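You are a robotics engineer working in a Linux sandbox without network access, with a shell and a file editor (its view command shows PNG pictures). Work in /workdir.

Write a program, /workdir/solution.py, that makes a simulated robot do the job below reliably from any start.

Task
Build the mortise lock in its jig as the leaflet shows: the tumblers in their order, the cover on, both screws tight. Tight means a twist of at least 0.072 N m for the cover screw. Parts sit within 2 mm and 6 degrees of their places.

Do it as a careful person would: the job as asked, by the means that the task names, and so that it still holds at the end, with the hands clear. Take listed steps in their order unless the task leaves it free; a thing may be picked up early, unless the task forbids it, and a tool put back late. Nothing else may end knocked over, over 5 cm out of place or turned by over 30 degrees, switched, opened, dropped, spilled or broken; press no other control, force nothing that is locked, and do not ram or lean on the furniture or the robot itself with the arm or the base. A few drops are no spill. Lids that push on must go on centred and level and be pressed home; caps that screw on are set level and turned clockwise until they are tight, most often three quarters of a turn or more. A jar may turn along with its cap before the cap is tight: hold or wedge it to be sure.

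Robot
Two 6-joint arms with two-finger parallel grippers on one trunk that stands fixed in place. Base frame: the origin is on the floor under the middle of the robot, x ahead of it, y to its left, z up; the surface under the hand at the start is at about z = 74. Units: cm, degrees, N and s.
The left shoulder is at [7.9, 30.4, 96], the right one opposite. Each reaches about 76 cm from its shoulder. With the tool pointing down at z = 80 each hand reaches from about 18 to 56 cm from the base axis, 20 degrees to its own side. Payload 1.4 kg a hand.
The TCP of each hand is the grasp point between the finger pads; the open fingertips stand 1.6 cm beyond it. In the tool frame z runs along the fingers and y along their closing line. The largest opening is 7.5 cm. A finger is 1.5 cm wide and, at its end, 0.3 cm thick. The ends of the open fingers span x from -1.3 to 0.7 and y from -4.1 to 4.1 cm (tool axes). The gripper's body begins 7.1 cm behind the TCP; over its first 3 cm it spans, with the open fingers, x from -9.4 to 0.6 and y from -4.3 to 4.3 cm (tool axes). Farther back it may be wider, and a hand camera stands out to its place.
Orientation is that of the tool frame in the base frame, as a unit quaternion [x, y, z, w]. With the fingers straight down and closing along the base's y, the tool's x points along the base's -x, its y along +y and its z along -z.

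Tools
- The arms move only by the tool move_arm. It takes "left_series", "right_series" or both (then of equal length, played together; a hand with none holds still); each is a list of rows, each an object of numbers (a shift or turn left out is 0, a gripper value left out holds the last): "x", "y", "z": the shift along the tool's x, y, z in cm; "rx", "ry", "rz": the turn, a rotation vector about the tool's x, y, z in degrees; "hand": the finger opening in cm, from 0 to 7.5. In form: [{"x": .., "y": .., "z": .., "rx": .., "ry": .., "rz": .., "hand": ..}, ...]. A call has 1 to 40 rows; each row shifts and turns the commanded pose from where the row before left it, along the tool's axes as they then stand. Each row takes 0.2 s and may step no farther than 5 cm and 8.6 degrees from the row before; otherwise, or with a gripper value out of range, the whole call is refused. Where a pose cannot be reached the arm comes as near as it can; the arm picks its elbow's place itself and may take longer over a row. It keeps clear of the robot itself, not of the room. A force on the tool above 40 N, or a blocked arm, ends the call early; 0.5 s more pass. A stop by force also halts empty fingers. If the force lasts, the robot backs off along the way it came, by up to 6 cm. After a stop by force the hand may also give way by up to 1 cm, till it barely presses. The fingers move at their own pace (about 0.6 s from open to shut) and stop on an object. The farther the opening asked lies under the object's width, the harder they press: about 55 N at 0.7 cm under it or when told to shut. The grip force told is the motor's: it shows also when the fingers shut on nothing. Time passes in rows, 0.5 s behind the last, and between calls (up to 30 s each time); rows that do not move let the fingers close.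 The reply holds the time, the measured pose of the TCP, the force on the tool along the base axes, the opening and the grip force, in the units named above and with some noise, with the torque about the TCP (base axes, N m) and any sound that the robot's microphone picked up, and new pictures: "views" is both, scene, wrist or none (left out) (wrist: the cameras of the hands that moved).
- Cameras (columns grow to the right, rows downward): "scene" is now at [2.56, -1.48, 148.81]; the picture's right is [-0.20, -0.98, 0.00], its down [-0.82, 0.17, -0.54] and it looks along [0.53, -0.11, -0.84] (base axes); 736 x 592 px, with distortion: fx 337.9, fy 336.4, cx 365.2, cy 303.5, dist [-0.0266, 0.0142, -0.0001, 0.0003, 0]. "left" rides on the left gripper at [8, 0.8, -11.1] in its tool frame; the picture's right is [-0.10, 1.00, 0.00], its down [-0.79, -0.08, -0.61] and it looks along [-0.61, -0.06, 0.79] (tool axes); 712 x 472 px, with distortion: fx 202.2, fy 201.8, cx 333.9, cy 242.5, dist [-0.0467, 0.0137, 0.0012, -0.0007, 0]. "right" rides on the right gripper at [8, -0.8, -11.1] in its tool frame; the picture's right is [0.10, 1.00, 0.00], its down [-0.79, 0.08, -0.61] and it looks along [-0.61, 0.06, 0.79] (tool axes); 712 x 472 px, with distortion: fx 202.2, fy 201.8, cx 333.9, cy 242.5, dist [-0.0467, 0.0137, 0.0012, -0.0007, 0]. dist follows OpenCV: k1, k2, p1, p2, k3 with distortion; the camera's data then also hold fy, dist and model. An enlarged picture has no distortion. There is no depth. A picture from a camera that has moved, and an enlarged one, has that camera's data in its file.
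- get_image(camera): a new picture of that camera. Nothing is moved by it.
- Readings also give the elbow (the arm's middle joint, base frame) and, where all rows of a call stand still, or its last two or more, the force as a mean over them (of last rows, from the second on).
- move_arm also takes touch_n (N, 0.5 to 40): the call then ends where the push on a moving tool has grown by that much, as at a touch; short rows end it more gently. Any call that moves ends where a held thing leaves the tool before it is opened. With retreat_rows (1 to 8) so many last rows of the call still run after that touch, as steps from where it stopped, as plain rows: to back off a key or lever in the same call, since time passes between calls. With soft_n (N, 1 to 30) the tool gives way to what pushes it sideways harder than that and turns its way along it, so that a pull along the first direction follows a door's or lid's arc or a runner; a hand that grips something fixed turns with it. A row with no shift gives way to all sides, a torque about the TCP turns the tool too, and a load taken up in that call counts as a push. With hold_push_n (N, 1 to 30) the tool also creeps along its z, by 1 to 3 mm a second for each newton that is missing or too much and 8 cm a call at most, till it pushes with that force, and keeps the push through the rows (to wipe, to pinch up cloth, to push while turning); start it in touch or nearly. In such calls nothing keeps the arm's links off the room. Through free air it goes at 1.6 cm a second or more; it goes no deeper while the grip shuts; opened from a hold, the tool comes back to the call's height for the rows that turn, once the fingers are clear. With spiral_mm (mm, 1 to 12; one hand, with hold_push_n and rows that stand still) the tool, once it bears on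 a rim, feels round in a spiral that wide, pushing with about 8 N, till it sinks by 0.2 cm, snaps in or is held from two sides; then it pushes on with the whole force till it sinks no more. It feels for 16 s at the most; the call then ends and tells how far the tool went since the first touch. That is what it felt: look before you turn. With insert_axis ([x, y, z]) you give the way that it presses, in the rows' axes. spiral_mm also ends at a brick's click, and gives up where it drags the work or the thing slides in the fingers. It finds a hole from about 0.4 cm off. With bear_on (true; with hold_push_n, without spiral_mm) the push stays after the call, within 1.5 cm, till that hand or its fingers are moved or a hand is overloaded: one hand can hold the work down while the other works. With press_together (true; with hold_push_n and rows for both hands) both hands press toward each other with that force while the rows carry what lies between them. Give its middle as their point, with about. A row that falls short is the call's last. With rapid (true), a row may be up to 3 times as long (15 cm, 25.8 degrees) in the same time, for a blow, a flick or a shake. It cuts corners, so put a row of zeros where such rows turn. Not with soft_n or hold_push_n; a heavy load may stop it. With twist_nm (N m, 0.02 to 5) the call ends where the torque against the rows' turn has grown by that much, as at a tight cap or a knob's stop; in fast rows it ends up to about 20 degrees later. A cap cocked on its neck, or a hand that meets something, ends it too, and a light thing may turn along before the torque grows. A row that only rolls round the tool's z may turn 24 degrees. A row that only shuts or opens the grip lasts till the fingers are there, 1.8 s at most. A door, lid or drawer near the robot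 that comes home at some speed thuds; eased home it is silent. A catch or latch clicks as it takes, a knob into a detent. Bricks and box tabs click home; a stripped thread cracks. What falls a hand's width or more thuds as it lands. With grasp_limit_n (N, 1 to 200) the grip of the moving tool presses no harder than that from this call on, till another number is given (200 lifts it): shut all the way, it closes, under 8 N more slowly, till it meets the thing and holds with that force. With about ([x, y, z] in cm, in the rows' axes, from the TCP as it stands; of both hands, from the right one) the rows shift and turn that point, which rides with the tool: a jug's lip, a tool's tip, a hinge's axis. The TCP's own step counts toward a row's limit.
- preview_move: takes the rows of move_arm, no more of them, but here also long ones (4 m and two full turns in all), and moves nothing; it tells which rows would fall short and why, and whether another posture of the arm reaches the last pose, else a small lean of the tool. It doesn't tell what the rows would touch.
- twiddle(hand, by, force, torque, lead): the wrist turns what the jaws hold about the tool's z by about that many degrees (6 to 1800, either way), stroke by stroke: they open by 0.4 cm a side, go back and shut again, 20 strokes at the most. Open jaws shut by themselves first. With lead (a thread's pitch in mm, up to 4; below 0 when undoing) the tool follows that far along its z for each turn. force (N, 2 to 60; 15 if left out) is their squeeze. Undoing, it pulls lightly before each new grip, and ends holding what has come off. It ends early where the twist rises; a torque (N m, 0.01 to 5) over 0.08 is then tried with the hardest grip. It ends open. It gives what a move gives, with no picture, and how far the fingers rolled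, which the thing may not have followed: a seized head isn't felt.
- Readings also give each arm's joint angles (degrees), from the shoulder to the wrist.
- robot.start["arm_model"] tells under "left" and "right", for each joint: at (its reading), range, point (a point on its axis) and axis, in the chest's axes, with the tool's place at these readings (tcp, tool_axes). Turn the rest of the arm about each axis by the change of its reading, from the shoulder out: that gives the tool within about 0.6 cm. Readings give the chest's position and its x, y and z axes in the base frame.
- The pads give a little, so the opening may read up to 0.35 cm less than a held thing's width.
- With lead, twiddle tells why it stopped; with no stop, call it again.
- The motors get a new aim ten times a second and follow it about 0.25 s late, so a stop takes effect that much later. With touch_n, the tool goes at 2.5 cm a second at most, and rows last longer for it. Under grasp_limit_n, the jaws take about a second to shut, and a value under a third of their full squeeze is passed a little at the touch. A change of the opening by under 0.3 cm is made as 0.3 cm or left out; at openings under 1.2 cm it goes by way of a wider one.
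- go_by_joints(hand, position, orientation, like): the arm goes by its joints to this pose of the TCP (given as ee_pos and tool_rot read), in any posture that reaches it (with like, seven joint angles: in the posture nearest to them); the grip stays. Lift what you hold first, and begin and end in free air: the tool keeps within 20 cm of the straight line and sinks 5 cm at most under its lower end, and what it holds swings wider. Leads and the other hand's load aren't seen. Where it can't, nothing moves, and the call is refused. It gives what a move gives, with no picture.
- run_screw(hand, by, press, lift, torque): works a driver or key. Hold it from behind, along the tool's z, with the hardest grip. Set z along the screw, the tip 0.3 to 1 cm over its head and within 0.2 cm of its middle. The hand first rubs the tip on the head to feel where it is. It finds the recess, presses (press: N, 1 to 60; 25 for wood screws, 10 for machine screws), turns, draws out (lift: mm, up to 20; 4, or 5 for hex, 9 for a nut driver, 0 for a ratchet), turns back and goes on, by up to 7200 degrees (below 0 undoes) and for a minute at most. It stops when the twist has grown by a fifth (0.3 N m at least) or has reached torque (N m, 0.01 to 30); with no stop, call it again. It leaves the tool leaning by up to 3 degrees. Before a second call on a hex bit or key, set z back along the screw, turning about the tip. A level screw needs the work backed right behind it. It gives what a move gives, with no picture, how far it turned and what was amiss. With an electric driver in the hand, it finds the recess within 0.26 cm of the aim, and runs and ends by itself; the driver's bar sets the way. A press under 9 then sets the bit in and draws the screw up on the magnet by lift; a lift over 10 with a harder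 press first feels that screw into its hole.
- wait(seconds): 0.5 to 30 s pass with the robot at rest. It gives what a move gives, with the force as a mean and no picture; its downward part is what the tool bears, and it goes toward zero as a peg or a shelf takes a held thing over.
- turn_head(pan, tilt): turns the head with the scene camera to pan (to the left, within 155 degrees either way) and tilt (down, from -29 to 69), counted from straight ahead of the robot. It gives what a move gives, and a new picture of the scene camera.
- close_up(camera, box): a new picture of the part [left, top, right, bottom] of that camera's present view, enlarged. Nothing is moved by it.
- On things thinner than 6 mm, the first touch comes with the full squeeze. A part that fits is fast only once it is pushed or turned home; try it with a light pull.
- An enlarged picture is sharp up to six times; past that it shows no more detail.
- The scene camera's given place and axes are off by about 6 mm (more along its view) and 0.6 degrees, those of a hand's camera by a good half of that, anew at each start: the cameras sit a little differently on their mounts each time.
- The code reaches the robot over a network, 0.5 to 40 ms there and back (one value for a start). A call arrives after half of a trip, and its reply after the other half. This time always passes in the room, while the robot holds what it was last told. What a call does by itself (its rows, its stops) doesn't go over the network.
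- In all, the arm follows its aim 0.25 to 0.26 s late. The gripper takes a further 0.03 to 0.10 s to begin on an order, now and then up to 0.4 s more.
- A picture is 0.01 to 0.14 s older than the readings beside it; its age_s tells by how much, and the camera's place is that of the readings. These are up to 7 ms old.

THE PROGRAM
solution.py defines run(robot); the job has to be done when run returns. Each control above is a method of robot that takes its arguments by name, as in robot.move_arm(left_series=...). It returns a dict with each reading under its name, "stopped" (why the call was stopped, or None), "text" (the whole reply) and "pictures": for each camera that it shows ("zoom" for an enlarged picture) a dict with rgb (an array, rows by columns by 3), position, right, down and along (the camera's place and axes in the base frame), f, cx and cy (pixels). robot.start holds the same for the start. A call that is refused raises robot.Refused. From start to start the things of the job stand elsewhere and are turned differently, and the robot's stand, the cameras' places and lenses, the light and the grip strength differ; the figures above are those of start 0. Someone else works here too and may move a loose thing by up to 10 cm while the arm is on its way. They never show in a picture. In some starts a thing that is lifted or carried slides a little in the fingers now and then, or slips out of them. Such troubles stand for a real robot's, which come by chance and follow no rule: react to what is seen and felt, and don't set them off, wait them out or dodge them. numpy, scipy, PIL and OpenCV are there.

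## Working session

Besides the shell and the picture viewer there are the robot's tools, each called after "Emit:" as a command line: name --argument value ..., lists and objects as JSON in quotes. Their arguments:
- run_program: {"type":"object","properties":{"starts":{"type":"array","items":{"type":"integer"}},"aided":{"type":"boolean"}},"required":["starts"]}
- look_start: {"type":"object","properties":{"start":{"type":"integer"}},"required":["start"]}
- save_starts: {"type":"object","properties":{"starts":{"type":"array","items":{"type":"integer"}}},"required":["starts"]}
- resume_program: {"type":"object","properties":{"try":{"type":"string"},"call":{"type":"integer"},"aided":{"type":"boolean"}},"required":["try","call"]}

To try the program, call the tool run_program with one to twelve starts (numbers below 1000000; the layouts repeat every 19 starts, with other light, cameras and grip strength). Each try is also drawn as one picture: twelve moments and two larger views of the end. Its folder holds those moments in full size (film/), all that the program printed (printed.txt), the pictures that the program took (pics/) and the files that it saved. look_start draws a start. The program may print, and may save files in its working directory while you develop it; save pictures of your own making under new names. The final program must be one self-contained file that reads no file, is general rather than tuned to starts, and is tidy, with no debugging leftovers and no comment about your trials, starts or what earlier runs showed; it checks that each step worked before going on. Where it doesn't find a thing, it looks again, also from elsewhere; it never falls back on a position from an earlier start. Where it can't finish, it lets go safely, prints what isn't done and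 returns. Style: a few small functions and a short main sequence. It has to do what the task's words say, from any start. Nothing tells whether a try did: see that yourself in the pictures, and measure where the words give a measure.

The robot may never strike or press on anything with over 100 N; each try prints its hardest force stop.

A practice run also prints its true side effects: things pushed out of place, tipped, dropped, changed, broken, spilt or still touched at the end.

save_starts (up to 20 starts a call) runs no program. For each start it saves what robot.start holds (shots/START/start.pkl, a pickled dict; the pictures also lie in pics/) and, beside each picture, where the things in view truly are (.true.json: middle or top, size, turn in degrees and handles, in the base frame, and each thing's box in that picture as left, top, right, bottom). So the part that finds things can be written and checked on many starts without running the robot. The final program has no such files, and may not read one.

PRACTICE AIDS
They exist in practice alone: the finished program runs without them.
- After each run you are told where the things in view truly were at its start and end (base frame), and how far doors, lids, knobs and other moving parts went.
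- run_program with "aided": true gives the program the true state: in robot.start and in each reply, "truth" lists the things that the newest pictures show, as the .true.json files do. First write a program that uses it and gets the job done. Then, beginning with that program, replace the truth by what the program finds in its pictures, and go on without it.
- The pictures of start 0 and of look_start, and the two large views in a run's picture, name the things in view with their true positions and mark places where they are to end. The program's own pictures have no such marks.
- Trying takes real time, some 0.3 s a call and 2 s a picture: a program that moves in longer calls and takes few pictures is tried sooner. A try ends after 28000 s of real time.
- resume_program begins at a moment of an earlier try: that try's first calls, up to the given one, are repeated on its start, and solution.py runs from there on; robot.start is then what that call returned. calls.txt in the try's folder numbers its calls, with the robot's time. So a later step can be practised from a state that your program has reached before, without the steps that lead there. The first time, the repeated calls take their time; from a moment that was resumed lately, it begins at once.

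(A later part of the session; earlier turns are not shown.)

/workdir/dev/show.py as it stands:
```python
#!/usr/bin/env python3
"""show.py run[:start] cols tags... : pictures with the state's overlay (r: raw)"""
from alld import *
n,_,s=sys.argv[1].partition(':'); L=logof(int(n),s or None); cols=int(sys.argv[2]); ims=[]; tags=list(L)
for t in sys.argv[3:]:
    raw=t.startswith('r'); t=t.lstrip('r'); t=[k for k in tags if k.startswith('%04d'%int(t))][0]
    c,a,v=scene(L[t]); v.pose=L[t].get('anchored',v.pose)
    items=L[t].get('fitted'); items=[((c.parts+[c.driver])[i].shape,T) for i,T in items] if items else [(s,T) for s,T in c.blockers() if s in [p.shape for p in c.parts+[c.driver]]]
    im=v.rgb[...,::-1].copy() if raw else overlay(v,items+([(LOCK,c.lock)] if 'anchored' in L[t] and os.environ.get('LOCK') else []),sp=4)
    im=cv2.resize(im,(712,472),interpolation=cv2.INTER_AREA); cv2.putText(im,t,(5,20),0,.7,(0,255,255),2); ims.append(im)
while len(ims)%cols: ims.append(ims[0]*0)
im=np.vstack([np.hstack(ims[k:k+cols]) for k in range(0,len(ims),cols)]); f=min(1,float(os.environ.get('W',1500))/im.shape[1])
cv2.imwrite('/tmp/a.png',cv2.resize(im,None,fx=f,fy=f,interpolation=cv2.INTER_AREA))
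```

View /workdir/runs/068_start150/film.png

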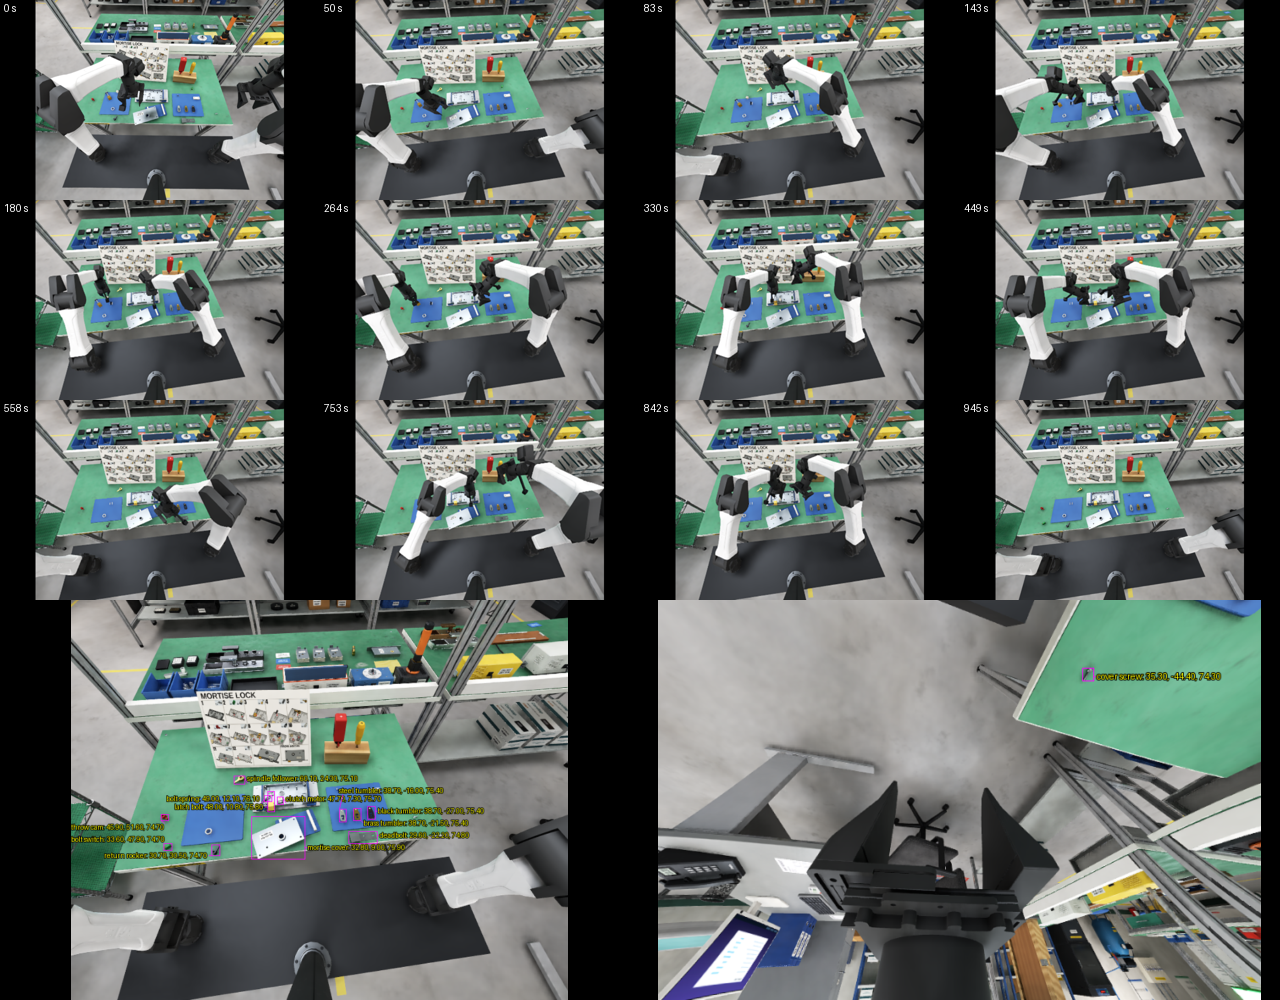

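```bash
cd /workdir/dev; ./show.py 68:150 3 153 160 164 168 169 172 173 184 185;  F="^left_\|^right_\|^right j\|^chest\|^head\| lock [01]\|guesses\|post_obs\|settle\|grip 0\|refine\|seated\|noted"; ./lg 068_start150 "$F" | sed -n '/^228/,$p' | cut -c1-210 | head -70
```

```text
228 grasp:1522 < shift_part:1935 < fit_part:1951 < persist:1974 Setback('the fingers did not close on the spring')
228 choose_move spring left w 1.2 pick h-90 t29 place h-0 t36 e99
231 spot spring False
233 spot spring False
233 approach:1489 < shift_part:1932 < fit_part:1951 < persist:1974 Setback('the spring is not where it was')
250 spot spring False
252 spot spring False
254 spot spring False
256 spot spring False
258 spot spring False
260 spot spring True [26.85 26.76 74.6 ] yaw -91 down [. -.01 -1. ]
260 choose_move spring left w 1.2 pick h-91 t24 place h-0 t24 e82
262 spot spring False
263 spot spring False
263 approach:1489 < shift_part:1932 < fit_part:1951 < persist:1974 Setback('the spring is not where it was')
281 spot spring True [45.82 .41 77.47] yaw 169 down [.95 .04 -.32]
281 choose_move spring right w 1.2 pick h-10 t35 place h-122 t-24 e97
287 spot spring True [45.22 -1.41 75.78] yaw 87 down [.04 .13 -.99]
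287 choose_move spring left w 1.2 pick h-93 t32 place h-0 t30 e91
292 spot spring True [46.87 -2.17 77.57] yaw 2 down [-.07 .05 -1. ]
292 choose_move spring left w 1.2 pick h2 t28 place h-0 t24 e82
296 spot spring True [46.62 -2.42 77.37] yaw -1 down [-. .1 -.99]
303 at grasp [-.1 .07 .08]
305 grip 1.6 1.61 .2
306 grasp:1522 < shift_part:1935 < fit_part:1951 < persist:1974 Setback('the fingers did not close on the spring')
306 choose_move spring left w 1.2 pick h-1 t24 place h-0 t24 e81
309 spot spring True [46.63 -2.34 77.32] yaw -0 down [-.01 .2 -.98]
309 choose_move spring left w 1.2 pick h-0 t25 place h-0 t24 e81
313 at grasp [-.11 .01 .06]
315 grip 1.6 1.61 .1
316 grasp:1522 < shift_part:1935 < fit_part:1951 < persist:1974 Setback('the fingers did not close on the spring')
316 choose_move spring left w 1.2 pick h-0 t43 place h-0 t42 e105
320 spot spring True [46.77 -1.14 76.32] yaw 0 down [.15 -.02 -.99]
320 choose_move spring left w 1.2 pick h0 t34 place h-0 t42 e106
324 at grasp [.02 .03 .07]
326 grip 1.6 1.61 .0
327 grasp:1522 < shift_part:1935 < fit_part:1951 < persist:1974 Setback('the fingers did not close on the spring')
327 choose_move spring left w 1.2 pick h0 t34 place h120 t42 e109
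331 spot spring True [46.79 -1.13 76.41] yaw 1 down [.01 .1 -1. ]
331 choose_move spring left w 1.2 pick h1 t5 place h-60 t6 e121
334 spot spring True [47.41 -1.16 75.94] yaw 3 down [-.14 .11 -.98]
338 at grasp [-.08 .04 -.01]
346 grip 1.31 1.29 .1
347 choose_move spring left w 1.2 pick h120 t24 place h-0 t24 e81
349 spot spring False
350 spot spring True [26.94 55.75 75.92] yaw 8 down [1. -. .03]
350 choose_move spring left w 1.2 pick h8 t-32 place h60 t46 e91
352 spot spring False
353 spot spring False
353 approach:1489 < shift_part:1932 < fit_part:1951 < persist:1974 Setback('the spring is not where it was')
371 spot spring True [47.2 9.52 76.4 ] yaw -23 down [-.08 .08 -.99]
371 choose_move spring left w 1.2 pick h-23 t10 place h120 t6 e106
375 spot spring True [46.79 9.21 76.15] yaw 94 down [-.09 -.22 -.97]
375 choose_move spring None
375 approach:1489 < shift_part:1932 < fit_part:1951 < persist:1974 Setback('the spring cannot be reached')
394 spot spring True [47.82 8.08 76.98] yaw 3 down [.1 .03 -.99]
394 choose_move spring left w 1.2 pick h3 t0 place h120 t6 e106
398 spot spring True [47.8 8.06 75.82] yaw -1 down [-.11 -.09 -.99]
398 choose_move spring None
398 approach:1489 < shift_part:1932 < fit_part:1951 < persist:1974 Setback('the spring cannot be reached')
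398 ===== end
```

View /tmp/a.png

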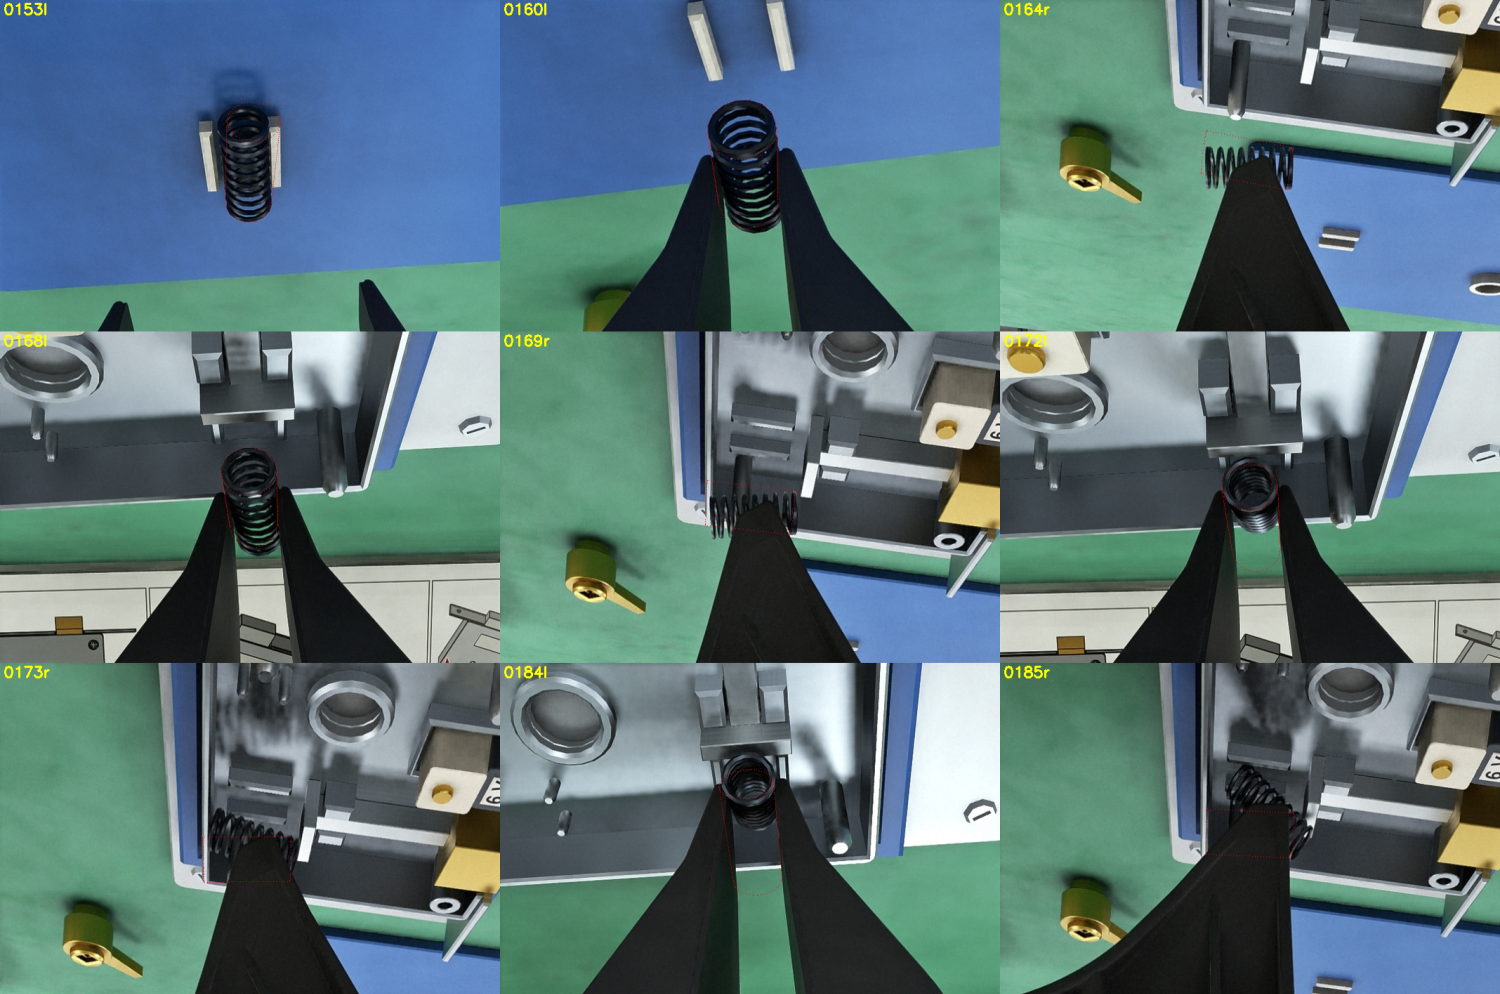

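```bash
cd /workdir/dev; F="^left_\|^right_\|^right j\|^chest\|^head\| lock [01]\|post_obs\|settle\|grip 0\|seated\|noted"; ./lg 068_start149 "$F" | sed -n '/===== follower/,$p' | cut -c1-200 | grep -v "refine.* q \.[0-6]" | head -130
```

```text
211 ===== follower
211 choose_move follower left w 2.27 pick h-59 t36 place h-60 t36 e76
213 guesses ['1.68', '1.24', '1.23', '1.22', '1.14']
213 refine 0213l q .83 [.02 -.03 -.02 -.36 -.07 -.14]
213 spot follower True [38.41 10.33 75.01] yaw 0 down [-.01 .01 -1. ]
213 choose_move follower left w 2.27 pick h-60 t37 place h-60 t36 e76
217 at grasp [-.08 .03 .11]
220 refine 0220l q .79 [.23 -.36 -.15 -.53 -.03 -.13]
221 STOPPED move_arm stopped in row 4 (left hand): the held thing left the tool; the commanded pose is now the measured one
221 BLOCKED clock: 406.7
left joints allow a turn about the tool's z of: [90.0, -150.0]
221 follow:693 < glide:712 < travel:1152 < put_in:1689 < deliver:1919 < shift_part:1936 < fit_part:1951 < persist:1974 Blocked('the left arm was stopped: stopped in row 4 (left hand): the held thing l
236 stock rocker 1.40
236 choose_move follower right w .52 pick h141 t4 place h-130 t4 e113
239 guesses ['1.71', '1.50', '1.43', '1.36', '1.36']
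239 refine 0239r q .83 [-.04 .03 -.09 .5 .23 .06]
239 spot follower True [33.91 11.88 74.3 ] yaw 64 down [-.98 .22 . ]
239 choose_move follower None
239 approach:1489 < shift_part:1932 < fit_part:1951 < persist:1974 Setback('the follower cannot be reached')
252 stock rocker 1.39
252 choose_move follower None
254 guesses ['1.46', '1.67', '1.36', '1.26', '1.24']
254 refine 0254l q .71 [-.17 .2 -.34 -10.47 -9.12 -.85]
254 refine 0254l q .84 [-. . -.15 1.77 2.99 -. ]
254 spot follower True [34.23 11.17 74.34] yaw 59 down [-.99 .16 . ]
254 choose_move follower right w .52 pick h140 t9 place h-130 t9 e125
258 guesses ['1.50', '1.73', '1.37', '1.36', '1.29']
258 refine 0258r q .70 [-.38 .37 -.05 -16.2 -13.37 2.53]
258 refine 0258r q .84 [-.06 .05 -.1 .2 .18 .05]
258 refine 0258r q .70 [.07 -.02 -.11 3.29 8.63 .54]
258 refine 0258r q .84 [-1.34 1.12 -1.47 -2.36 -3.11 .59]
258 spot follower True [34. 12.09 74.4 ] yaw 64 down [-.97 .22 .01]
263 at grasp [.11 . .13]
266 refine 0266r q .81 [.2 -.18 -.03 .48 .15 -.59]
272 grip 1.4 1.4 .5
273 choose_move follower None
275 guesses ['1.72', '1.48', '1.43', '1.42', '1.28']
275 refine 0275r q .85 [.01 -.02 -.2 -2.63 .45 -.08]
275 spot follower True [51.55 -55.04 73.82] yaw 174 down [-.99 .17 -.01]
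275 choose_move follower None
275 approach:1489 < shift_part:1932 < fit_part:1951 < persist:1974 Setback('the follower cannot be reached')
287 stock rocker 1.40
287 choose_move follower None
289 guesses ['1.49', '1.71', '1.40', '1.24', '1.24']
289 refine 0289r q .71 [ .09 .3 -.11 -14.02 5.35 .09]
289 refine 0289r q .82 [.01 -.01 -.18 -4.21 .15 .05]
289 refine 0289r q .71 [-.08 -.29 -.1 14.05 -3.88 -.35]
289 spot follower True [52.16 -53.33 75.48] yaw 72 down [.06 -1. .04]
289 choose_move follower right w .96 pick h-15 t52 place h60 t52 e81
291 guesses ['1.57', '1.22', '1.18', '1.12', '1.10']
291 refine 0291r q .78 [.02 .01 -. -.14 1.08 -.71]
291 spot follower True [51.79 -54.74 74.12] yaw 179 down [-.97 .26 .02]
291 choose_move follower None
291 approach:1489 < shift_part:1932 < fit_part:1951 < persist:1974 Setback('the follower cannot be reached')
303 choose_move follower None
305 guesses ['1.48', '1.36', '1.30', '1.29', '1.29']
305 refine 0305r q .71 [-.09 -.23 -.47 13.55 -6.56 -.26]
305 refine 0305r q .71 [-.1 -.37 -.13 18.44 -5.11 -.6 ]
305 spot follower True [52.19 -53.39 75.42] yaw 74 down [.02 -1. .04]
305 choose_move follower right w 2.27 pick h-15 t28 place h140 t28 e45
307 guesses ['1.35', '1.26', '1.19', '1.18', '1.18']
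307 spot follower True [53.45 -53.94 74. ] yaw -122 down [.95 .26 .16]
307 choose_move follower None
307 approach:1489 < shift_part:1932 < fit_part:1951 < persist:1974 Setback('the follower cannot be reached')
319 stock rocker 1.40
319 choose_move follower None
321 guesses ['1.49', '1.39', '1.32', '1.21', '1.19']
321 refine 0321r q .71 [-.08 -.19 -.31 9.99 -5.16 -.36]
321 spot follower True [52.01 -53.98 75.2 ] yaw 107 down [-.53 -.85 -.03]
321 choose_move follower right w .96 pick h-14 t56 place h61 t56 e46
323 guesses ['1.01', '0.99', '0.96', '0.96', '0.95']
323 spot follower False
324 guesses ['1.18', '1.13', '1.12', '1.12', '1.09']
324 refine 0324r q .82 [1.72 -.27 -.57 -3.79 -.79 7.26]
324 refine 0324r q .75 [1.51 -.17 -.29 5.64 2.29 -2.58]
324 refine 0324r q .70 [.92 -.24 -.44 6.38 3.39 4.6 ]
324 refine 0324r q .81 [ 2.14 -.17 -.45 -2.07 -4.12 -29.94]
324 spot follower True [51.84 -54.89 74.22] yaw 149 down [.98 .19 .02]
324 choose_move follower None
324 approach:1489 < shift_part:1932 < fit_part:1951 < persist:1974 Setback('the follower cannot be reached')
336 stock rocker 1.40
336 choose_move follower None
338 guesses ['1.46', '1.37', '1.29', '1.28', '1.28']
338 refine 0338r q .71 [-.1 -.24 -.45 13.95 -6.19 -.46]
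338 spot follower True [51.96 -54.09 75.13] yaw 111 down [-.6 -.8 -.03]
338 choose_move follower right w .96 pick h-14 t44 place h-119 t44 e138
340 guesses ['1.16', '1.12', '1.12', '1.09', '1.08']
340 refine 0340r q .81 [1.63 -.01 -.71 -.67 -5.71 20.4 ]
340 spot follower True [51.63 -54.84 74.25] yaw -180 down [-.97 .26 .03]
340 choose_move follower None
340 approach:1489 < shift_part:1932 < fit_part:1951 < persist:1974 Setback('the follower cannot be reached')
352 choose_move follower None
354 guesses ['1.49', '1.39', '1.29', '1.29', '1.28']
354 spot follower True [51.96 -54.02 75.18] yaw 108 down [-.55 -.83 -.04]
354 choose_move follower right w .96 pick h-14 t44 place h-119 t44 e135
356 guesses ['1.21', '1.13', '1.10', '1.06', '1.06']
356 refine 0356r q .81 [1.54 -.03 -.68 -.24 -4.42 20.33]
356 spot follower True [51.69 -54.8 74.24] yaw 180 down [-.97 .25 .03]
356 choose_move follower None
356 approach:1489 < shift_part:1932 < fit_part:1951 < persist:1974 Setback('the follower cannot be reached')
368 stock rocker 1.40
368 choose_move follower None
371 guesses ['1.46', '1.37', '1.28', '1.22', '1.22']
371 refine 0371r q .71 [-.03 .01 -.34 -.82 -2.04 -.2 ]
371 spot follower True [51.94 -54.1 75.3 ] yaw 94 down [-.34 -.94 -. ]
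371 choose_move follower right w 2.27 pick h-16 t30 place h60 t30 e68
373 guesses ['1.18', '1.13', '1.09', '1.07', '1.05']
373 spot follower True [52.19 -53.96 75.65] yaw 92 down [-.29 -.96 .03]
379 at grasp [.43 -.02 1.03]
381 STOPPED move_arm stopped in row 6 (right hand): the held thing left the tool; the commanded pose is now the measured one
381 BLOCKED clock: 786.3
381 follow:693 < glide:712 < lift:727 < grasp:1525 < shift_part:1935 < fit_part:1951 < persist:1974 Blocked('the right arm was stopped: stopped in row 6 (right hand): the held thing left the tool; the
395 stock rocker 1.39
395 choose_move follower None
397 guesses ['1.38', '1.35', '1.25', '1.21', '1.20']
397 refine 0397r q .73 [ .09 .27 -.13 -13.4 4.93 -.16]
397 refine 0397r q .72 [-.07 -.35 -.15 17.49 -3.54 .06]
397 spot follower True [53.2 -53.51 75.51] yaw 85 down [-.1 -.99 .01]
397 choose_move follower right w .96 pick h-11 t41 place h100 t41 e80
399 guesses ['1.14', '1.05', '1.05', '1.02', '1.02']
399 spot follower False
400 guesses ['1.21', '1.19', '1.18', '1.16', '1.46']
400 spot follower True [51.09 -53.21 74.92] yaw 79 down [-.07 -. -1. ]
400 choose_move follower right w 2.27 pick h-26 t29 place h-125 t30 e85
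404 at grasp [.07 -.04 -.01]
406 grip 3.27 3.31 .1
407 grasp:1522 < shift_part:1935 < fit_part:1951 < persist:1974 Setback('the fingers did not close on the follower')
407 choose_move follower right w 2.27 pick h4 t37 place h-95 t36 e114
409 guesses ['1.54', '1.06', '1.05', '1.02', '1.02']
409 refine 0409r q .79 [.09 -.01 -.05 .96 .7 .75]
```

```bash
cd /workdir/dev; F="^left_\|^right_\|^right j\|^chest\|^head\|grip 0"; ./lg 068_start139 "$F" | sed -n '/===== driver/,$p' | cut -c1-200 | head -50
```

```text
660 ===== driver
662 refine 0662r q .83 [-.29 -.12 -.22 .35 -.41 -.29]
664 refine 0664r q .82 [.01 .33 -.1 -.25 .49 .82]
667 draw 4.6 [. -. .] [-. -. .] [2.0, .4, 1.9] [-.04, .13, .03]
668 draw 0 [.28 .03 .36] [.09 -.5 . ] [.7, -.8, -4.6] [-.01, .01, -.02]
669 draw 0 [.26 .06 2.2 ] [.15 -1.17 .11] [1.1, .0, -5.9] [-.02, .05, -.05]
670 draw 0 [.24 -.02 3.71] [.16 -.65 -.09] [-4.9, -.4, -4.6] [.0, .02, .02]
671 draw 0 [.17 .12 5.14] [.06 -.4 .01] [-2.1, -1.1, -5.1] [.0, .01, .04]
672 draw 0 [.44 -.11 7.4 ] [.06 -.66 -.14] [-3.6, -.9, -4.4] [.07, -.06, -.03]
673 draw 0 [-.02 .07 8.66] [.06 .01 .15] [-2.9, -.6, -5.2] [-.02, -.09, .0]
674 refine 0674r q .84 [.03 -.02 .06 .04 -.44 .04]
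678 post_observer h110 t-15 [11. 9. 28.] own [-13. -3. 17.]
679 refine 0679r q .83 [-.04 -.03 .03 -.15 .34 .06]
680 settle 33,22,141
681 lock 0681l q .77 [.05 -.25 .66 1.21 .87 -.14]
682 post_observer h110 t-16 [12. 9. 29.] own [-13. -3. 17.]
683 lock 0683l q .77 [-.33 .1 .03 1.22 1.03 -.37]
683 refine 0681l,0683l q .44 [-.05 -.12 -.24 .78 .98 -.57]
683 refine 0681l,0683l q .44 [-.05 -.12 -.24 .78 .98 -.57]
683 sight_bit:1807 < tighten:1846 < drive_screws:1964 < persist:1974 Setback('the bit is not to be seen')
685 post_observer h110 t-16 [12. 9. 29.] own [-13. -3. 17.]
686 refine 0686r q .83 [.03 -.02 -. .01 -.38 .05]
689 settle 40,64,183 27,54,188 13,17,118
690 lock 0690l q .76 [-.42 .31 -.08 1.2 .98 -.43]
691 post_observer h110 t-15 [11. 9. 29.] own [-13. -3. 17.]
692 lock 0692l q .76 [-.32 .3 -.1 1.26 .79 -.32]
692 refine 0690l,0692l q .45 [.06 -.01 .16 .5 1.42 -.3 ]
692 refine 0690l,0692l q .45 [.06 -.01 .16 .5 1.42 -.3 ]
692 sight_bit:1807 < tighten:1846 < drive_screws:1964 < persist:1974 Setback('the bit is not to be seen')
694 post_observer h110 t-15 [11. 9. 29.] own [-13. -3. 17.]
695 refine 0695r q .84 [-.01 -.02 .01 -.06 .09 .05]
697 settle 46,53,173 13,33,137
698 lock 0698l q .76 [-.34 .32 -.12 1.28 .9 -.27]
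698 post_observer h110 t-15 [11. 9. 29.] own [-13. -3. 17.]
699 lock 0699l q .75 [-.42 .49 -.36 1.4 .94 -.07]
699 refine 0698l,0699l q .50 [.07 -.21 -.18 .89 .71 -.15]
699 refine 0698l,0699l q .50 [.07 -.21 -.18 .89 .71 -.15]
699 sight_bit:1807 < tighten:1846 < drive_screws:1964 < persist:1974 Setback('the bit is not to be seen')
701 post_observer h110 t-15 [11. 9. 28.] own [-13. -3. 17.]
702 refine 0702r q .82 [.01 -.01 -. -.01 -.05 .04]
704 settle 58,56,236 31,29,147
705 lock 0705l q .75 [-.27 .34 -.18 1.37 .9 -.26]
705 post_observer h110 t-15 [11. 9. 28.] own [-13. -3. 18.]
706 lock 0706l q .75 [-.34 .47 -.3 1.45 .74 -.12]
706 refine 0705l,0706l q .48 [.12 -.14 .11 .82 .77 .06]
706 refine 0705l,0706l q .48 [.12 -.14 .11 .82 .77 .06]
706 sight_bit:1807 < tighten:1846 < drive_screws:1964 < persist:1974 Setback('the bit is not to be seen')
708 post_observer h110 t-15 [11. 9. 28.] own [-13. -3. 17.]
709 refine 0709r q .84 [.02 -.01 -. .01 -.14 .04]
710 settle 26,45,151
```

```bash
cd /workdir/dev; ./show.py 68:139 2 681 r681 683 r699; cp /tmp/a.png /tmp/b.png; ./show.py 68:149 4 239 254 275 289 291 305 307 321 324 340 373 400
```

```text
(no output)
```

View /tmp/b.png

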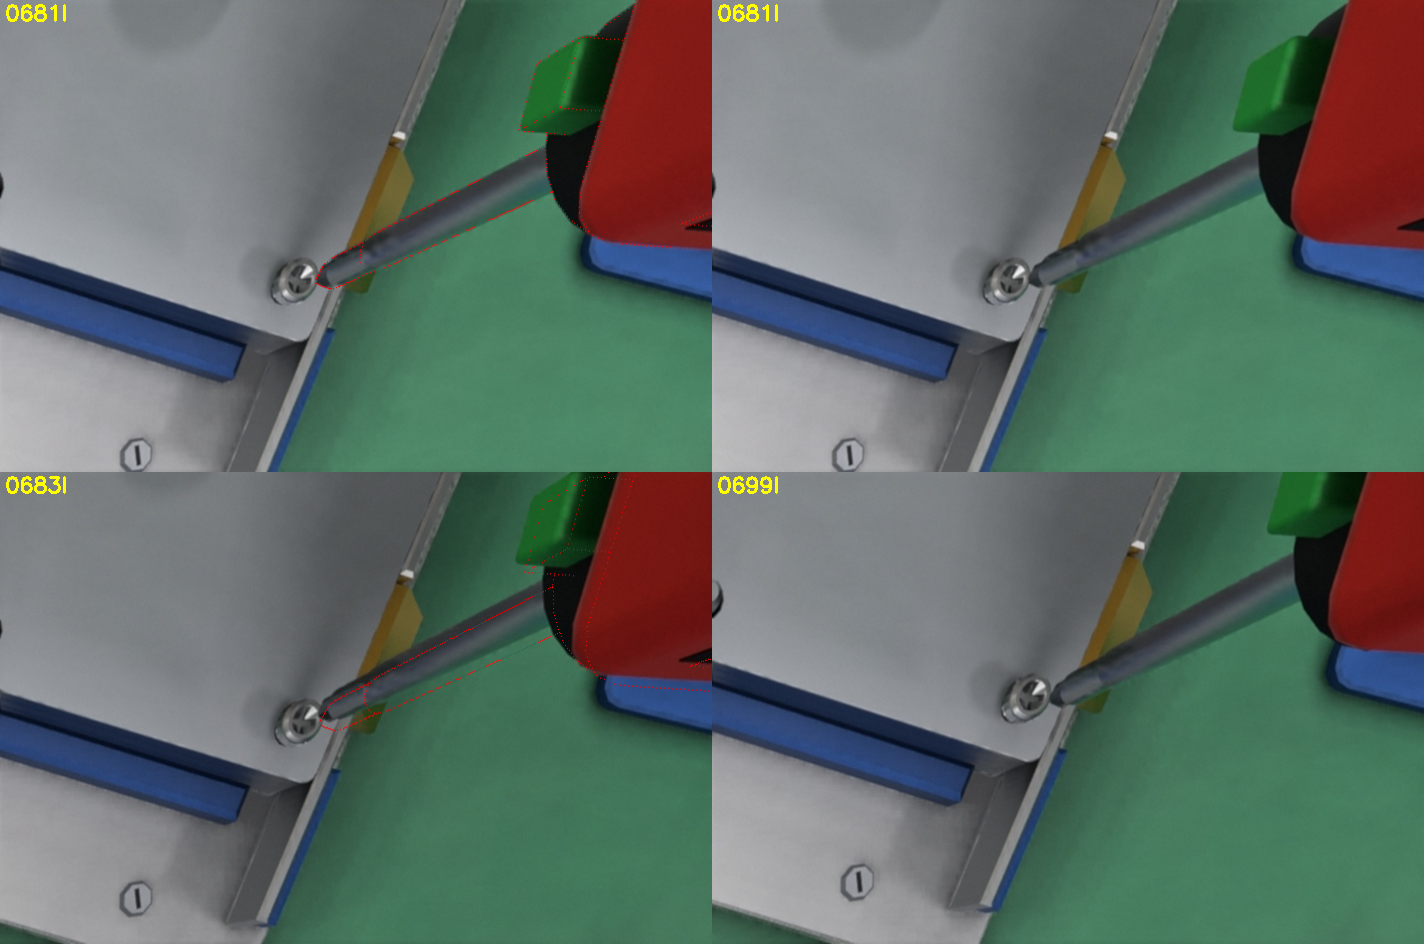

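View /tmp/a.png

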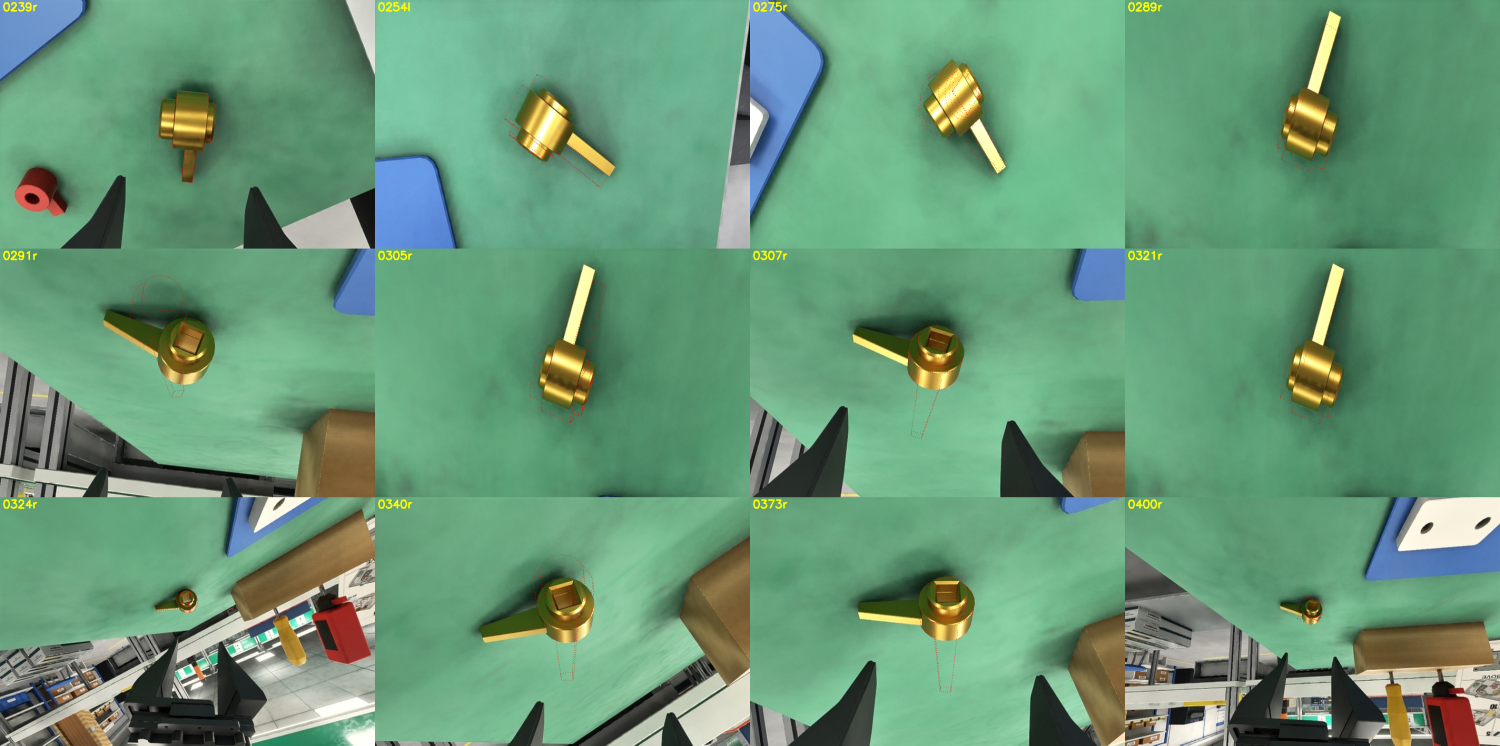

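```bash
cd /workdir/dev; F="^left_\|^right_\|^right j\|^chest\|^head\| lock [01]\|post_obs\|grip 0\|noted\| c \["; ./lg 068_start133 "$F" | sed -n '/===== deadbolt/,/===== cover/p' | cut -c1-170 | grep -v "settle" | head -150
```

```text
268 ===== deadbolt
268 choose_move deadbolt right w 3.4 pick h-40 t25 place h-90 t24 e101
270 guesses ['1.65', '0.88', '0.74', '0.70', '0.69']
270 refine 0270r q .87 [. -. . . .03 -.03]
270 seated False [ 6.97 -44.69 -.79 -1.39 .17 50.82]
270 spot deadbolt True [50.65 -64.1 74.98] yaw 51 down [.01 .02 -1. ]
270 choose_move deadbolt right w 3.4 pick h-39 t25 place h-90 t24 e101
275 at grasp [-.05 -.03 .18]
278 refine 0278r q .87 [-.12 .06 -.22 -.04 .46 .54]
281 refine 0280r,0281l q .86 [-.01 .02 .03 .1 -.05 -.47]
286 refine 0285r,0286l q .87 [. -. -.01 -.09 -.05 .36]
291 refine 0290r,0291l q .85 [.01 -. .03 -.58 -.66 -.18]
291 seated True [-.07 -.07 .06 .14 -.33 -.01]
293 grip 3.96 3.97 .1
296 refine 0295r,0296l q .85 [-.03 -.05 .02 -.56 -.4 -.34]
296 seated True [-.03 -.05 .02 -.56 -.4 -.34]
296 ===== brass tumbler
296 choose_move brass tumbler right w 2.2 pick h-2 t17 place h0 t18 e107
298 guesses ['1.76', '1.02', '0.67', '0.64', '0.61']
298 refine 0298r q .89 [.01 . -.01 -.27 -.1 -.04]
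298 seated False [-12.93 -20.4 -.16 -1.32 -.2 -2.12]
298 spot brass tumbler True [32.68 -39.8 75.46] yaw -2 down [-. .02 -1. ]
298 choose_move brass tumbler right w 2.2 pick h-2 t18 place h0 t18 e107
301 at grasp [-.15 .01 -.05]
304 refine 0304r q .81 [.2 -.05 .12 -.79 -.03 .44]
308 refine 0307r,0308l q .81 [-.01 . .02 .43 -.3 -.02]
312 refine 0311r,0312l q .82 [. . -.01 -.08 -.03 .13]
322 refine 0321r,0322l q .81 [-. . . -.2 .03 -.2 ]
322 seated False [-.04 -.03 .71 -.11 .47 .08]
325 refine 0324r,0325l q .81 [-. . . -.07 -.01 .01]
325 seated False [-.04 -.03 .71 -.03 .35 .07]
328 refine 0327r,0328l q .81 [-. -. . -.1 .08 -.14]
328 seated False [-.03 -.02 .71 -.03 .37 .23]
331 refine 0330r,0331l q .81 [-. -. . -.01 .05 -.12]
331 seated False [-.03 -.02 .71 -.04 .32 .27]
334 refine 0333r,0334l q .82 [. -. -. .01 .01 .1 ]
334 seated False [-.01 . .72 .02 .22 .47]
338 refine 0337r,0338l q .83 [.01 . -. .28 -.3 .37]
343 refine 0342r,0343l q .81 [-.02 . .01 -.08 .19 -.2 ]
343 seated False [-.03 -.03 .71 .11 .44 -.28]
346 refine 0345r,0346l q .82 [-. -.01 . -.09 .07 -.11]
346 seated False [-.03 -.03 .71 .11 .61 .09]
349 refine 0348r,0349l q .81 [. -. -. -.01 .01 -.11]
349 seated False [-.02 -.02 .71 .08 .5 .12]
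352 refine 0351r,0352l q .81 [-. -. -. -.05 .05 .02]
352 seated False [.03 .01 .71 -.09 .33 .18]
355 refine 0354r,0355l q .81 [. . -. .01 -.1 .05]
355 seated False [.02 .01 .71 -.18 .15 .18]
359 refine 0358r,0359l q .83 [.01 .01 -.01 .36 -.2 .31]
365 refine 0364r,0365l q .80 [.01 . -.01 -.24 .12 -.25]
365 seated False [-.01 -.03 .7 -.1 .23 .03]
368 refine 0367r,0368l q .81 [-.03 -.01 .02 .06 .12 -.05]
368 seated False [-.04 -.03 .72 .08 .36 .33]
371 refine 0370r,0371l q .82 [-. -. -. -.06 .05 -.11]
371 seated False [-.04 -.02 .71 -.04 .34 .42]
374 refine 0373r,0374l q .81 [. . -. -.01 .01 .05]
374 seated False [-.01 -.01 .71 -.01 .24 .46]
377 refine 0376r,0377l q .81 [-. . . -.1 .01 .01]
377 seated False [. -. .72 -.15 .19 .52]
381 refine 0380r,0381l q .83 [.01 . -. .31 -.33 .27]
385 refine 0384r,0385l q .81 [-.02 . .01 -.08 .28 -.21]
385 seated False [-.03 -.04 .7 -.13 .84 .05]
388 refine 0387r,0388l q .81 [-. -. . -.07 -.02 -.15]
388 seated False [-.03 -.04 .7 -.02 .6 .2 ]
391 refine 0390r,0391l q .82 [-. -. -. -.12 .01 -.05]
391 seated False [-.02 -.03 .71 -.13 .56 .31]
394 refine 0393r,0394l q .82 [. . -. -.1 .05 -.03]
394 seated False [-.01 -.02 .71 -.19 .42 .3 ]
397 refine 0396r,0397l q .81 [. -. -. -.06 .02 .07]
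397 seated False [. . .71 -.24 .36 .65]
401 refine 0400r,0401l q .83 [.01 . -. .29 -.3 .31]
407 refine 0406r,0407l q .81 [-.02 . .01 -.08 .16 -.06]
407 seated False [-.05 -.02 .71 .17 .53 -.02]
410 refine 0409r,0410l q .81 [. -. -. .02 .06 -.22]
410 seated False [-.04 -.02 .72 .19 .28 -.06]
413 refine 0412r,0413l q .81 [-. -. . -.05 .07 -.09]
413 seated False [-.04 -.02 .72 .16 .31 -.07]
416 refine 0415r,0416l q .80 [. -. -. -.07 -.07 .12]
416 seated False [.04 . .72 .14 .04 .11]
419 refine 0418r,0419l q .80 [-. -. .01 .03 -.08 -.09]
419 seated False [.03 . .72 -.03 .02 .1 ]
420 lower_in:1656 < put_in:1693 < deliver:1919 < shift_part:1936 < fit_part:1951 < persist:1974 Setback('the brass tumbler does not go in')
426 grip 3.12 3.13 .2
427 choose_move brass tumbler right w 2.2 pick h-2 t18 place h0 t18 e107
429 guesses ['1.02', '0.83', '0.66', '0.66', '0.55']
429 refine 0429r q .88 [-.28 .12 .46 -29.78 3.42 2.09]
429 seated False [-12.59 -19.47 -.34 -32.29 2.48 6.93]
429 spot brass tumbler True [33.03 -38.87 75.28] yaw 7 down [.08 .53 -.84]
429 choose_move brass tumbler right w 2.2 pick h9 t13 place h0 t18 e107
431 guesses ['1.26', '0.93', '0.67', '0.67', '0.60']
431 refine 0431r q .89 [-.05 .07 .03 -25.09 -.63 2.58]
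431 refine 0431r q .89 [-.07 .07 .05 -.81 .2 -.01]
431 seated False [-12.61 -19.43 -.2 -33.09 2.72 6.96]
431 spot brass tumbler True [33.01 -38.83 75.41] yaw 7 down [.08 .54 -.84]
435 at grasp [1.03 -.54 .72]
437 grip 3.2 3.11 .0
438 grasp:1522 < shift_part:1935 < fit_part:1951 < persist:1974 Setback('the fingers did not close on the brass tumbler')
438 choose_move brass tumbler right w 2.2 pick h9 t-6 place h20 t0 e85
440 guesses ['1.62', '1.01', '0.69', '0.61', '0.81']
440 refine 0440r q .86 [.08 -.04 -.14 -.87 -.93 .4 ]
440 refine 0440r q .86 [.15 -.08 -.26 29.99 .61 3.68]
440 seated False [-12.31 -19.12 -.92 -3.18 .36 10.99]
440 spot brass tumbler True [33.3 -38.53 74.7 ] yaw 11 down [.01 .05 -1. ]
440 choose_move brass tumbler right w 2.2 pick h11 t-1 place h20 t0 e85
442 guesses ['1.57', '0.64', '0.86', '0.75', '0.64']
442 refine 0442r q .82 [.07 .01 -.13 -1.08 -1.1 -.04]
442 seated False [-12.29 -19.24 -.89 -1.43 -1.08 10.88]
442 spot brass tumbler True [33.33 -38.64 74.73] yaw 11 down [-.02 .03 -1. ]
446 at grasp [-.06 -.01 .66]
449 refine 0449r q .81 [.13 -.04 -.6 -.52 .82 -.39]
454 grip 3.1 3.09 .1
455 choose_move brass tumbler right w 2.2 pick h20 t35 place h0 t36 e128
457 guesses ['1.30', '1.07', '0.89', '0.81', '0.80']
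457 refine 0457r q .76 [.57 .22 -.1 .7 1.67 .06]
457 seated False [-12.13 -43.49 -1.07 .9 -.37 19. ]
457 spot brass tumbler True [33.49 -62.9 74.55] yaw 19 down [-.01 -.01 -1. ]
457 choose_move brass tumbler right w 2.2 pick h19 t36 place h0 t36 e128
462 at grasp [-.02 .23 .71]
465 refine 0465r q .49 [-.44 -.12 -.39 -4.59 10.48 -.27]
465 refine 0465r q .67 [-.13 -.07 -.69 -9.34 21.45 -.23]
468 refine 0467r,0468l q .62 [.18 -.03 . .34 -.34 -.19]
468 try_entry:1627 < lower_in:1651 < put_in:1693 < deliver:1919 < shift_part:1936 < fit_part:1951 < persist:1974 Setback('the brass tumbler sits badly in the fingers')
474 grip 3.1 3.09 .1
475 choose_move brass tumbler right w 2.2 pick h19 t39 place h0 t36 e128
477 guesses ['1.62', '1.10', '0.79', '0.75', '0.71']
477 refine 0477r q .76 [.25 .1 -.12 -.81 .34 .21]
477 seated False [-11.51 -43.13 -1.11 -1.68 .38 19.98]
477 spot brass tumbler True [34.11 -62.53 74.5 ] yaw 20 down [.01 .03 -1. ]
477 choose_move brass tumbler right w 2.2 pick h20 t35 place h0 t36 e128
485 at grasp [.06 .02 .6 ]
488 refine 0488r q .48 [-.47 -.16 -.37 -1.98 10.3 -1.36]
488 refine 0488r q .68 [-.13 -.09 -.72 -8.64 21.83 -.69]
491 refine 0490r,0491l q .59 [-.41 -.08 .02 .12 -.67 -1.13]
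491 try_entry:1627 < lower_in:1651 < put_in:1693 < deliver:1919 < shift_part:1936 < fit_part:1951 < persist:1974 Setback('the brass tumbler sits badly in the fingers')
497 grip 3.12 3.13 .1
498 choose_move brass tumbler right w 2.2 pick h21 t37 place h0 t36 e127
500 guesses ['1.64', '1.13', '0.77', '0.75', '0.74']
500 refine 0500r q .73 [.2 .07 -.12 2.67 .92 -.09]
500 seated False [-10.61 -42.75 -1.17 1.89 .32 21.39]
500 spot brass tumbler True [35. -62.16 74.45] yaw 22 down [. -.03 -1. ]
500 choose_move brass tumbler right w 2.2 pick h22 t36 place h0 t36 e127
504 at grasp [-.03 -.06 .75]
507 refine 0507r q .49 [-.47 -.12 -.34 -4.7 9.52 .32]
507 refine 0507r q .68 [-.14 -.06 -.64 -9.73 21.1 .11]
510 refine 0509r,0510l q .57 [-.23 -.02 .02 .49 -.58 -.55]
510 try_entry:1627 < lower_in:1651 < put_in:1693 < deliver:1919 < shift_part:1936 < fit_part:1951 < persist:1974 Setback('the brass tumbler sits badly in the fingers')
516 grip 3.1 3.09 .1
517 choose_move brass tumbler right w 2.2 pick h21 t37 place h0 t36 e127
519 guesses ['1.60', '1.10', '0.81', '0.75', '0.70']
519 refine 0519r q .73 [.27 .12 -.14 -.84 .14 -.03]
```

```bash
cd /workdir/dev; F="^left_\|^right_\|^right j\|^chest\|^head\| lock [01]\|post_obs\|grip 0\|noted\| c \["; ./lg 068_start133 "$F" | sed -n '/^519/,/===== cover/p' | cut -c1-150 | grep -v "settle\|refine\|guesses" | awk '!/seated/ || (++n%5==0)' | head -70; ./show.py 68:133 3 r304 r321 r322 r429 r440 r457 465 468 r477
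```

```text
519 spot brass tumbler True [35.5 -61.72 74.46] yaw 21 down [.01 .03 -1. ]
519 choose_move brass tumbler right w 2.2 pick h21 t35 place h0 t36 e127
526 at grasp [.07 .08 .62]
532 try_entry:1627 < lower_in:1651 < put_in:1693 < deliver:1919 < shift_part:1936 < fit_part:1951 < persist:1974 Setback('the brass tumbler sits badly
538 grip 3.12 3.13 .0
539 choose_move brass tumbler right w 2.2 pick h21 t35 place h0 t36 e127
541 spot brass tumbler True [36.04 -61.36 74.45] yaw 25 down [-.01 .01 -1. ]
541 choose_move brass tumbler right w 2.2 pick h25 t36 place h0 t36 e127
549 at grasp [.02 .14 .62]
565 grip 2.7 2.71 .0
568 ===== black tumbler
568 choose_move black tumbler right w 2.2 pick h-1 t1 place h0 t-0 e80
570 seated False [-13.47 -26.12 -.17 .36 1.2 -2.32]
570 spot black tumbler True [32.15 -45.52 75.75] yaw -2 down [.02 -.01 -1. ]
570 choose_move black tumbler right w 2.2 pick h-2 t-1 place h0 t-0 e80
575 at grasp [-.18 .01 -.03]
594 grip 2.74 2.73 .1
597 ===== steel tumbler
597 choose_move steel tumbler right w 2.2 pick h-3 t-0 place h0 t-0 e81
599 spot steel tumbler True [33.09 -34.42 75.44] yaw -2 down [-.01 .01 -1. ]
599 choose_move steel tumbler right w 2.2 pick h-2 t1 place h0 t-0 e81
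604 at grasp [.07 -.06 .06]
619 seated False [-.05 . .61 -.35 .57 .27]
642 seated False [-.04 -.02 .6 .32 .33 -.04]
664 seated False [-.04 -.03 .59 .77 .43 .27]
685 seated False [.02 -. .59 -.08 .77 .49]
707 seated False [-.03 -.01 .6 .63 .55 .15]
720 lower_in:1656 < put_in:1693 < deliver:1919 < shift_part:1936 < fit_part:1951 < persist:1974 Setback('the steel tumbler does not go in')
726 grip 3.14 3.15 .0
727 choose_move steel tumbler right w 2.2 pick h-2 t19 place h0 t18 e106
729 seated False [-12.45 -15.08 -.33 -1.09 -6.22 -2.2 ]
729 spot steel tumbler True [33.17 -34.48 75.88] yaw -2 down [-.11 .02 -.99]
729 choose_move steel tumbler right w 2.2 pick h-2 t24 place h0 t18 e106
732 at grasp [-.41 -.01 -.1 ]
762 seated False [.01 .01 .57 .2 .22 .2 ]
783 seated False [-. .02 .57 .19 .13 .09]
805 seated False [-.02 .02 .57 .28 .3 .21]
826 seated False [-.01 .02 .56 .16 .21 .15]
845 seated False [-. .02 .56 .03 .46 .15]
846 lower_in:1656 < put_in:1693 < deliver:1919 < shift_part:1936 < fit_part:1951 < persist:1974 Setback('the steel tumbler does not go in')
852 grip 3.12 3.13 .2
853 choose_move steel tumbler right w 2.2 pick h-2 t6 place h0 t-0 e80
855 spot steel tumbler True [33.15 -34.43 75.86] yaw -2 down [-.1 -.01 -1. ]
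855 choose_move steel tumbler right w 2.2 pick h-2 t6 place h0 t-0 e80
858 at grasp [.03 -. .04]
884 seated False [-.03 .01 .64 .22 .48 .37]
905 seated False [-.03 -.01 .63 .35 .62 .16]
926 seated False [.01 -.02 .64 .45 .18 .67]
946 seated False [-.01 . .62 .32 .4 .15]
968 seated False [-.04 .01 .63 .66 .43 .15]
972 lower_in:1656 < put_in:1693 < deliver:1919 < shift_part:1936 < fit_part:1951 < persist:1974 Setback('the steel tumbler does not go in')
978 grip 3.14 3.15 .0
979 choose_move steel tumbler right w 2.2 pick h-2 t23 place h0 t18 e106
981 spot steel tumbler True [32.97 -34.5 75.6 ] yaw -4 down [-.01 .02 -1. ]
981 choose_move steel tumbler right w 2.2 pick h-4 t18 place h0 t18 e106
986 at grasp [.03 -.01 .11]
1003 grip 2.7 2.71 .1
1006 ===== cover
```

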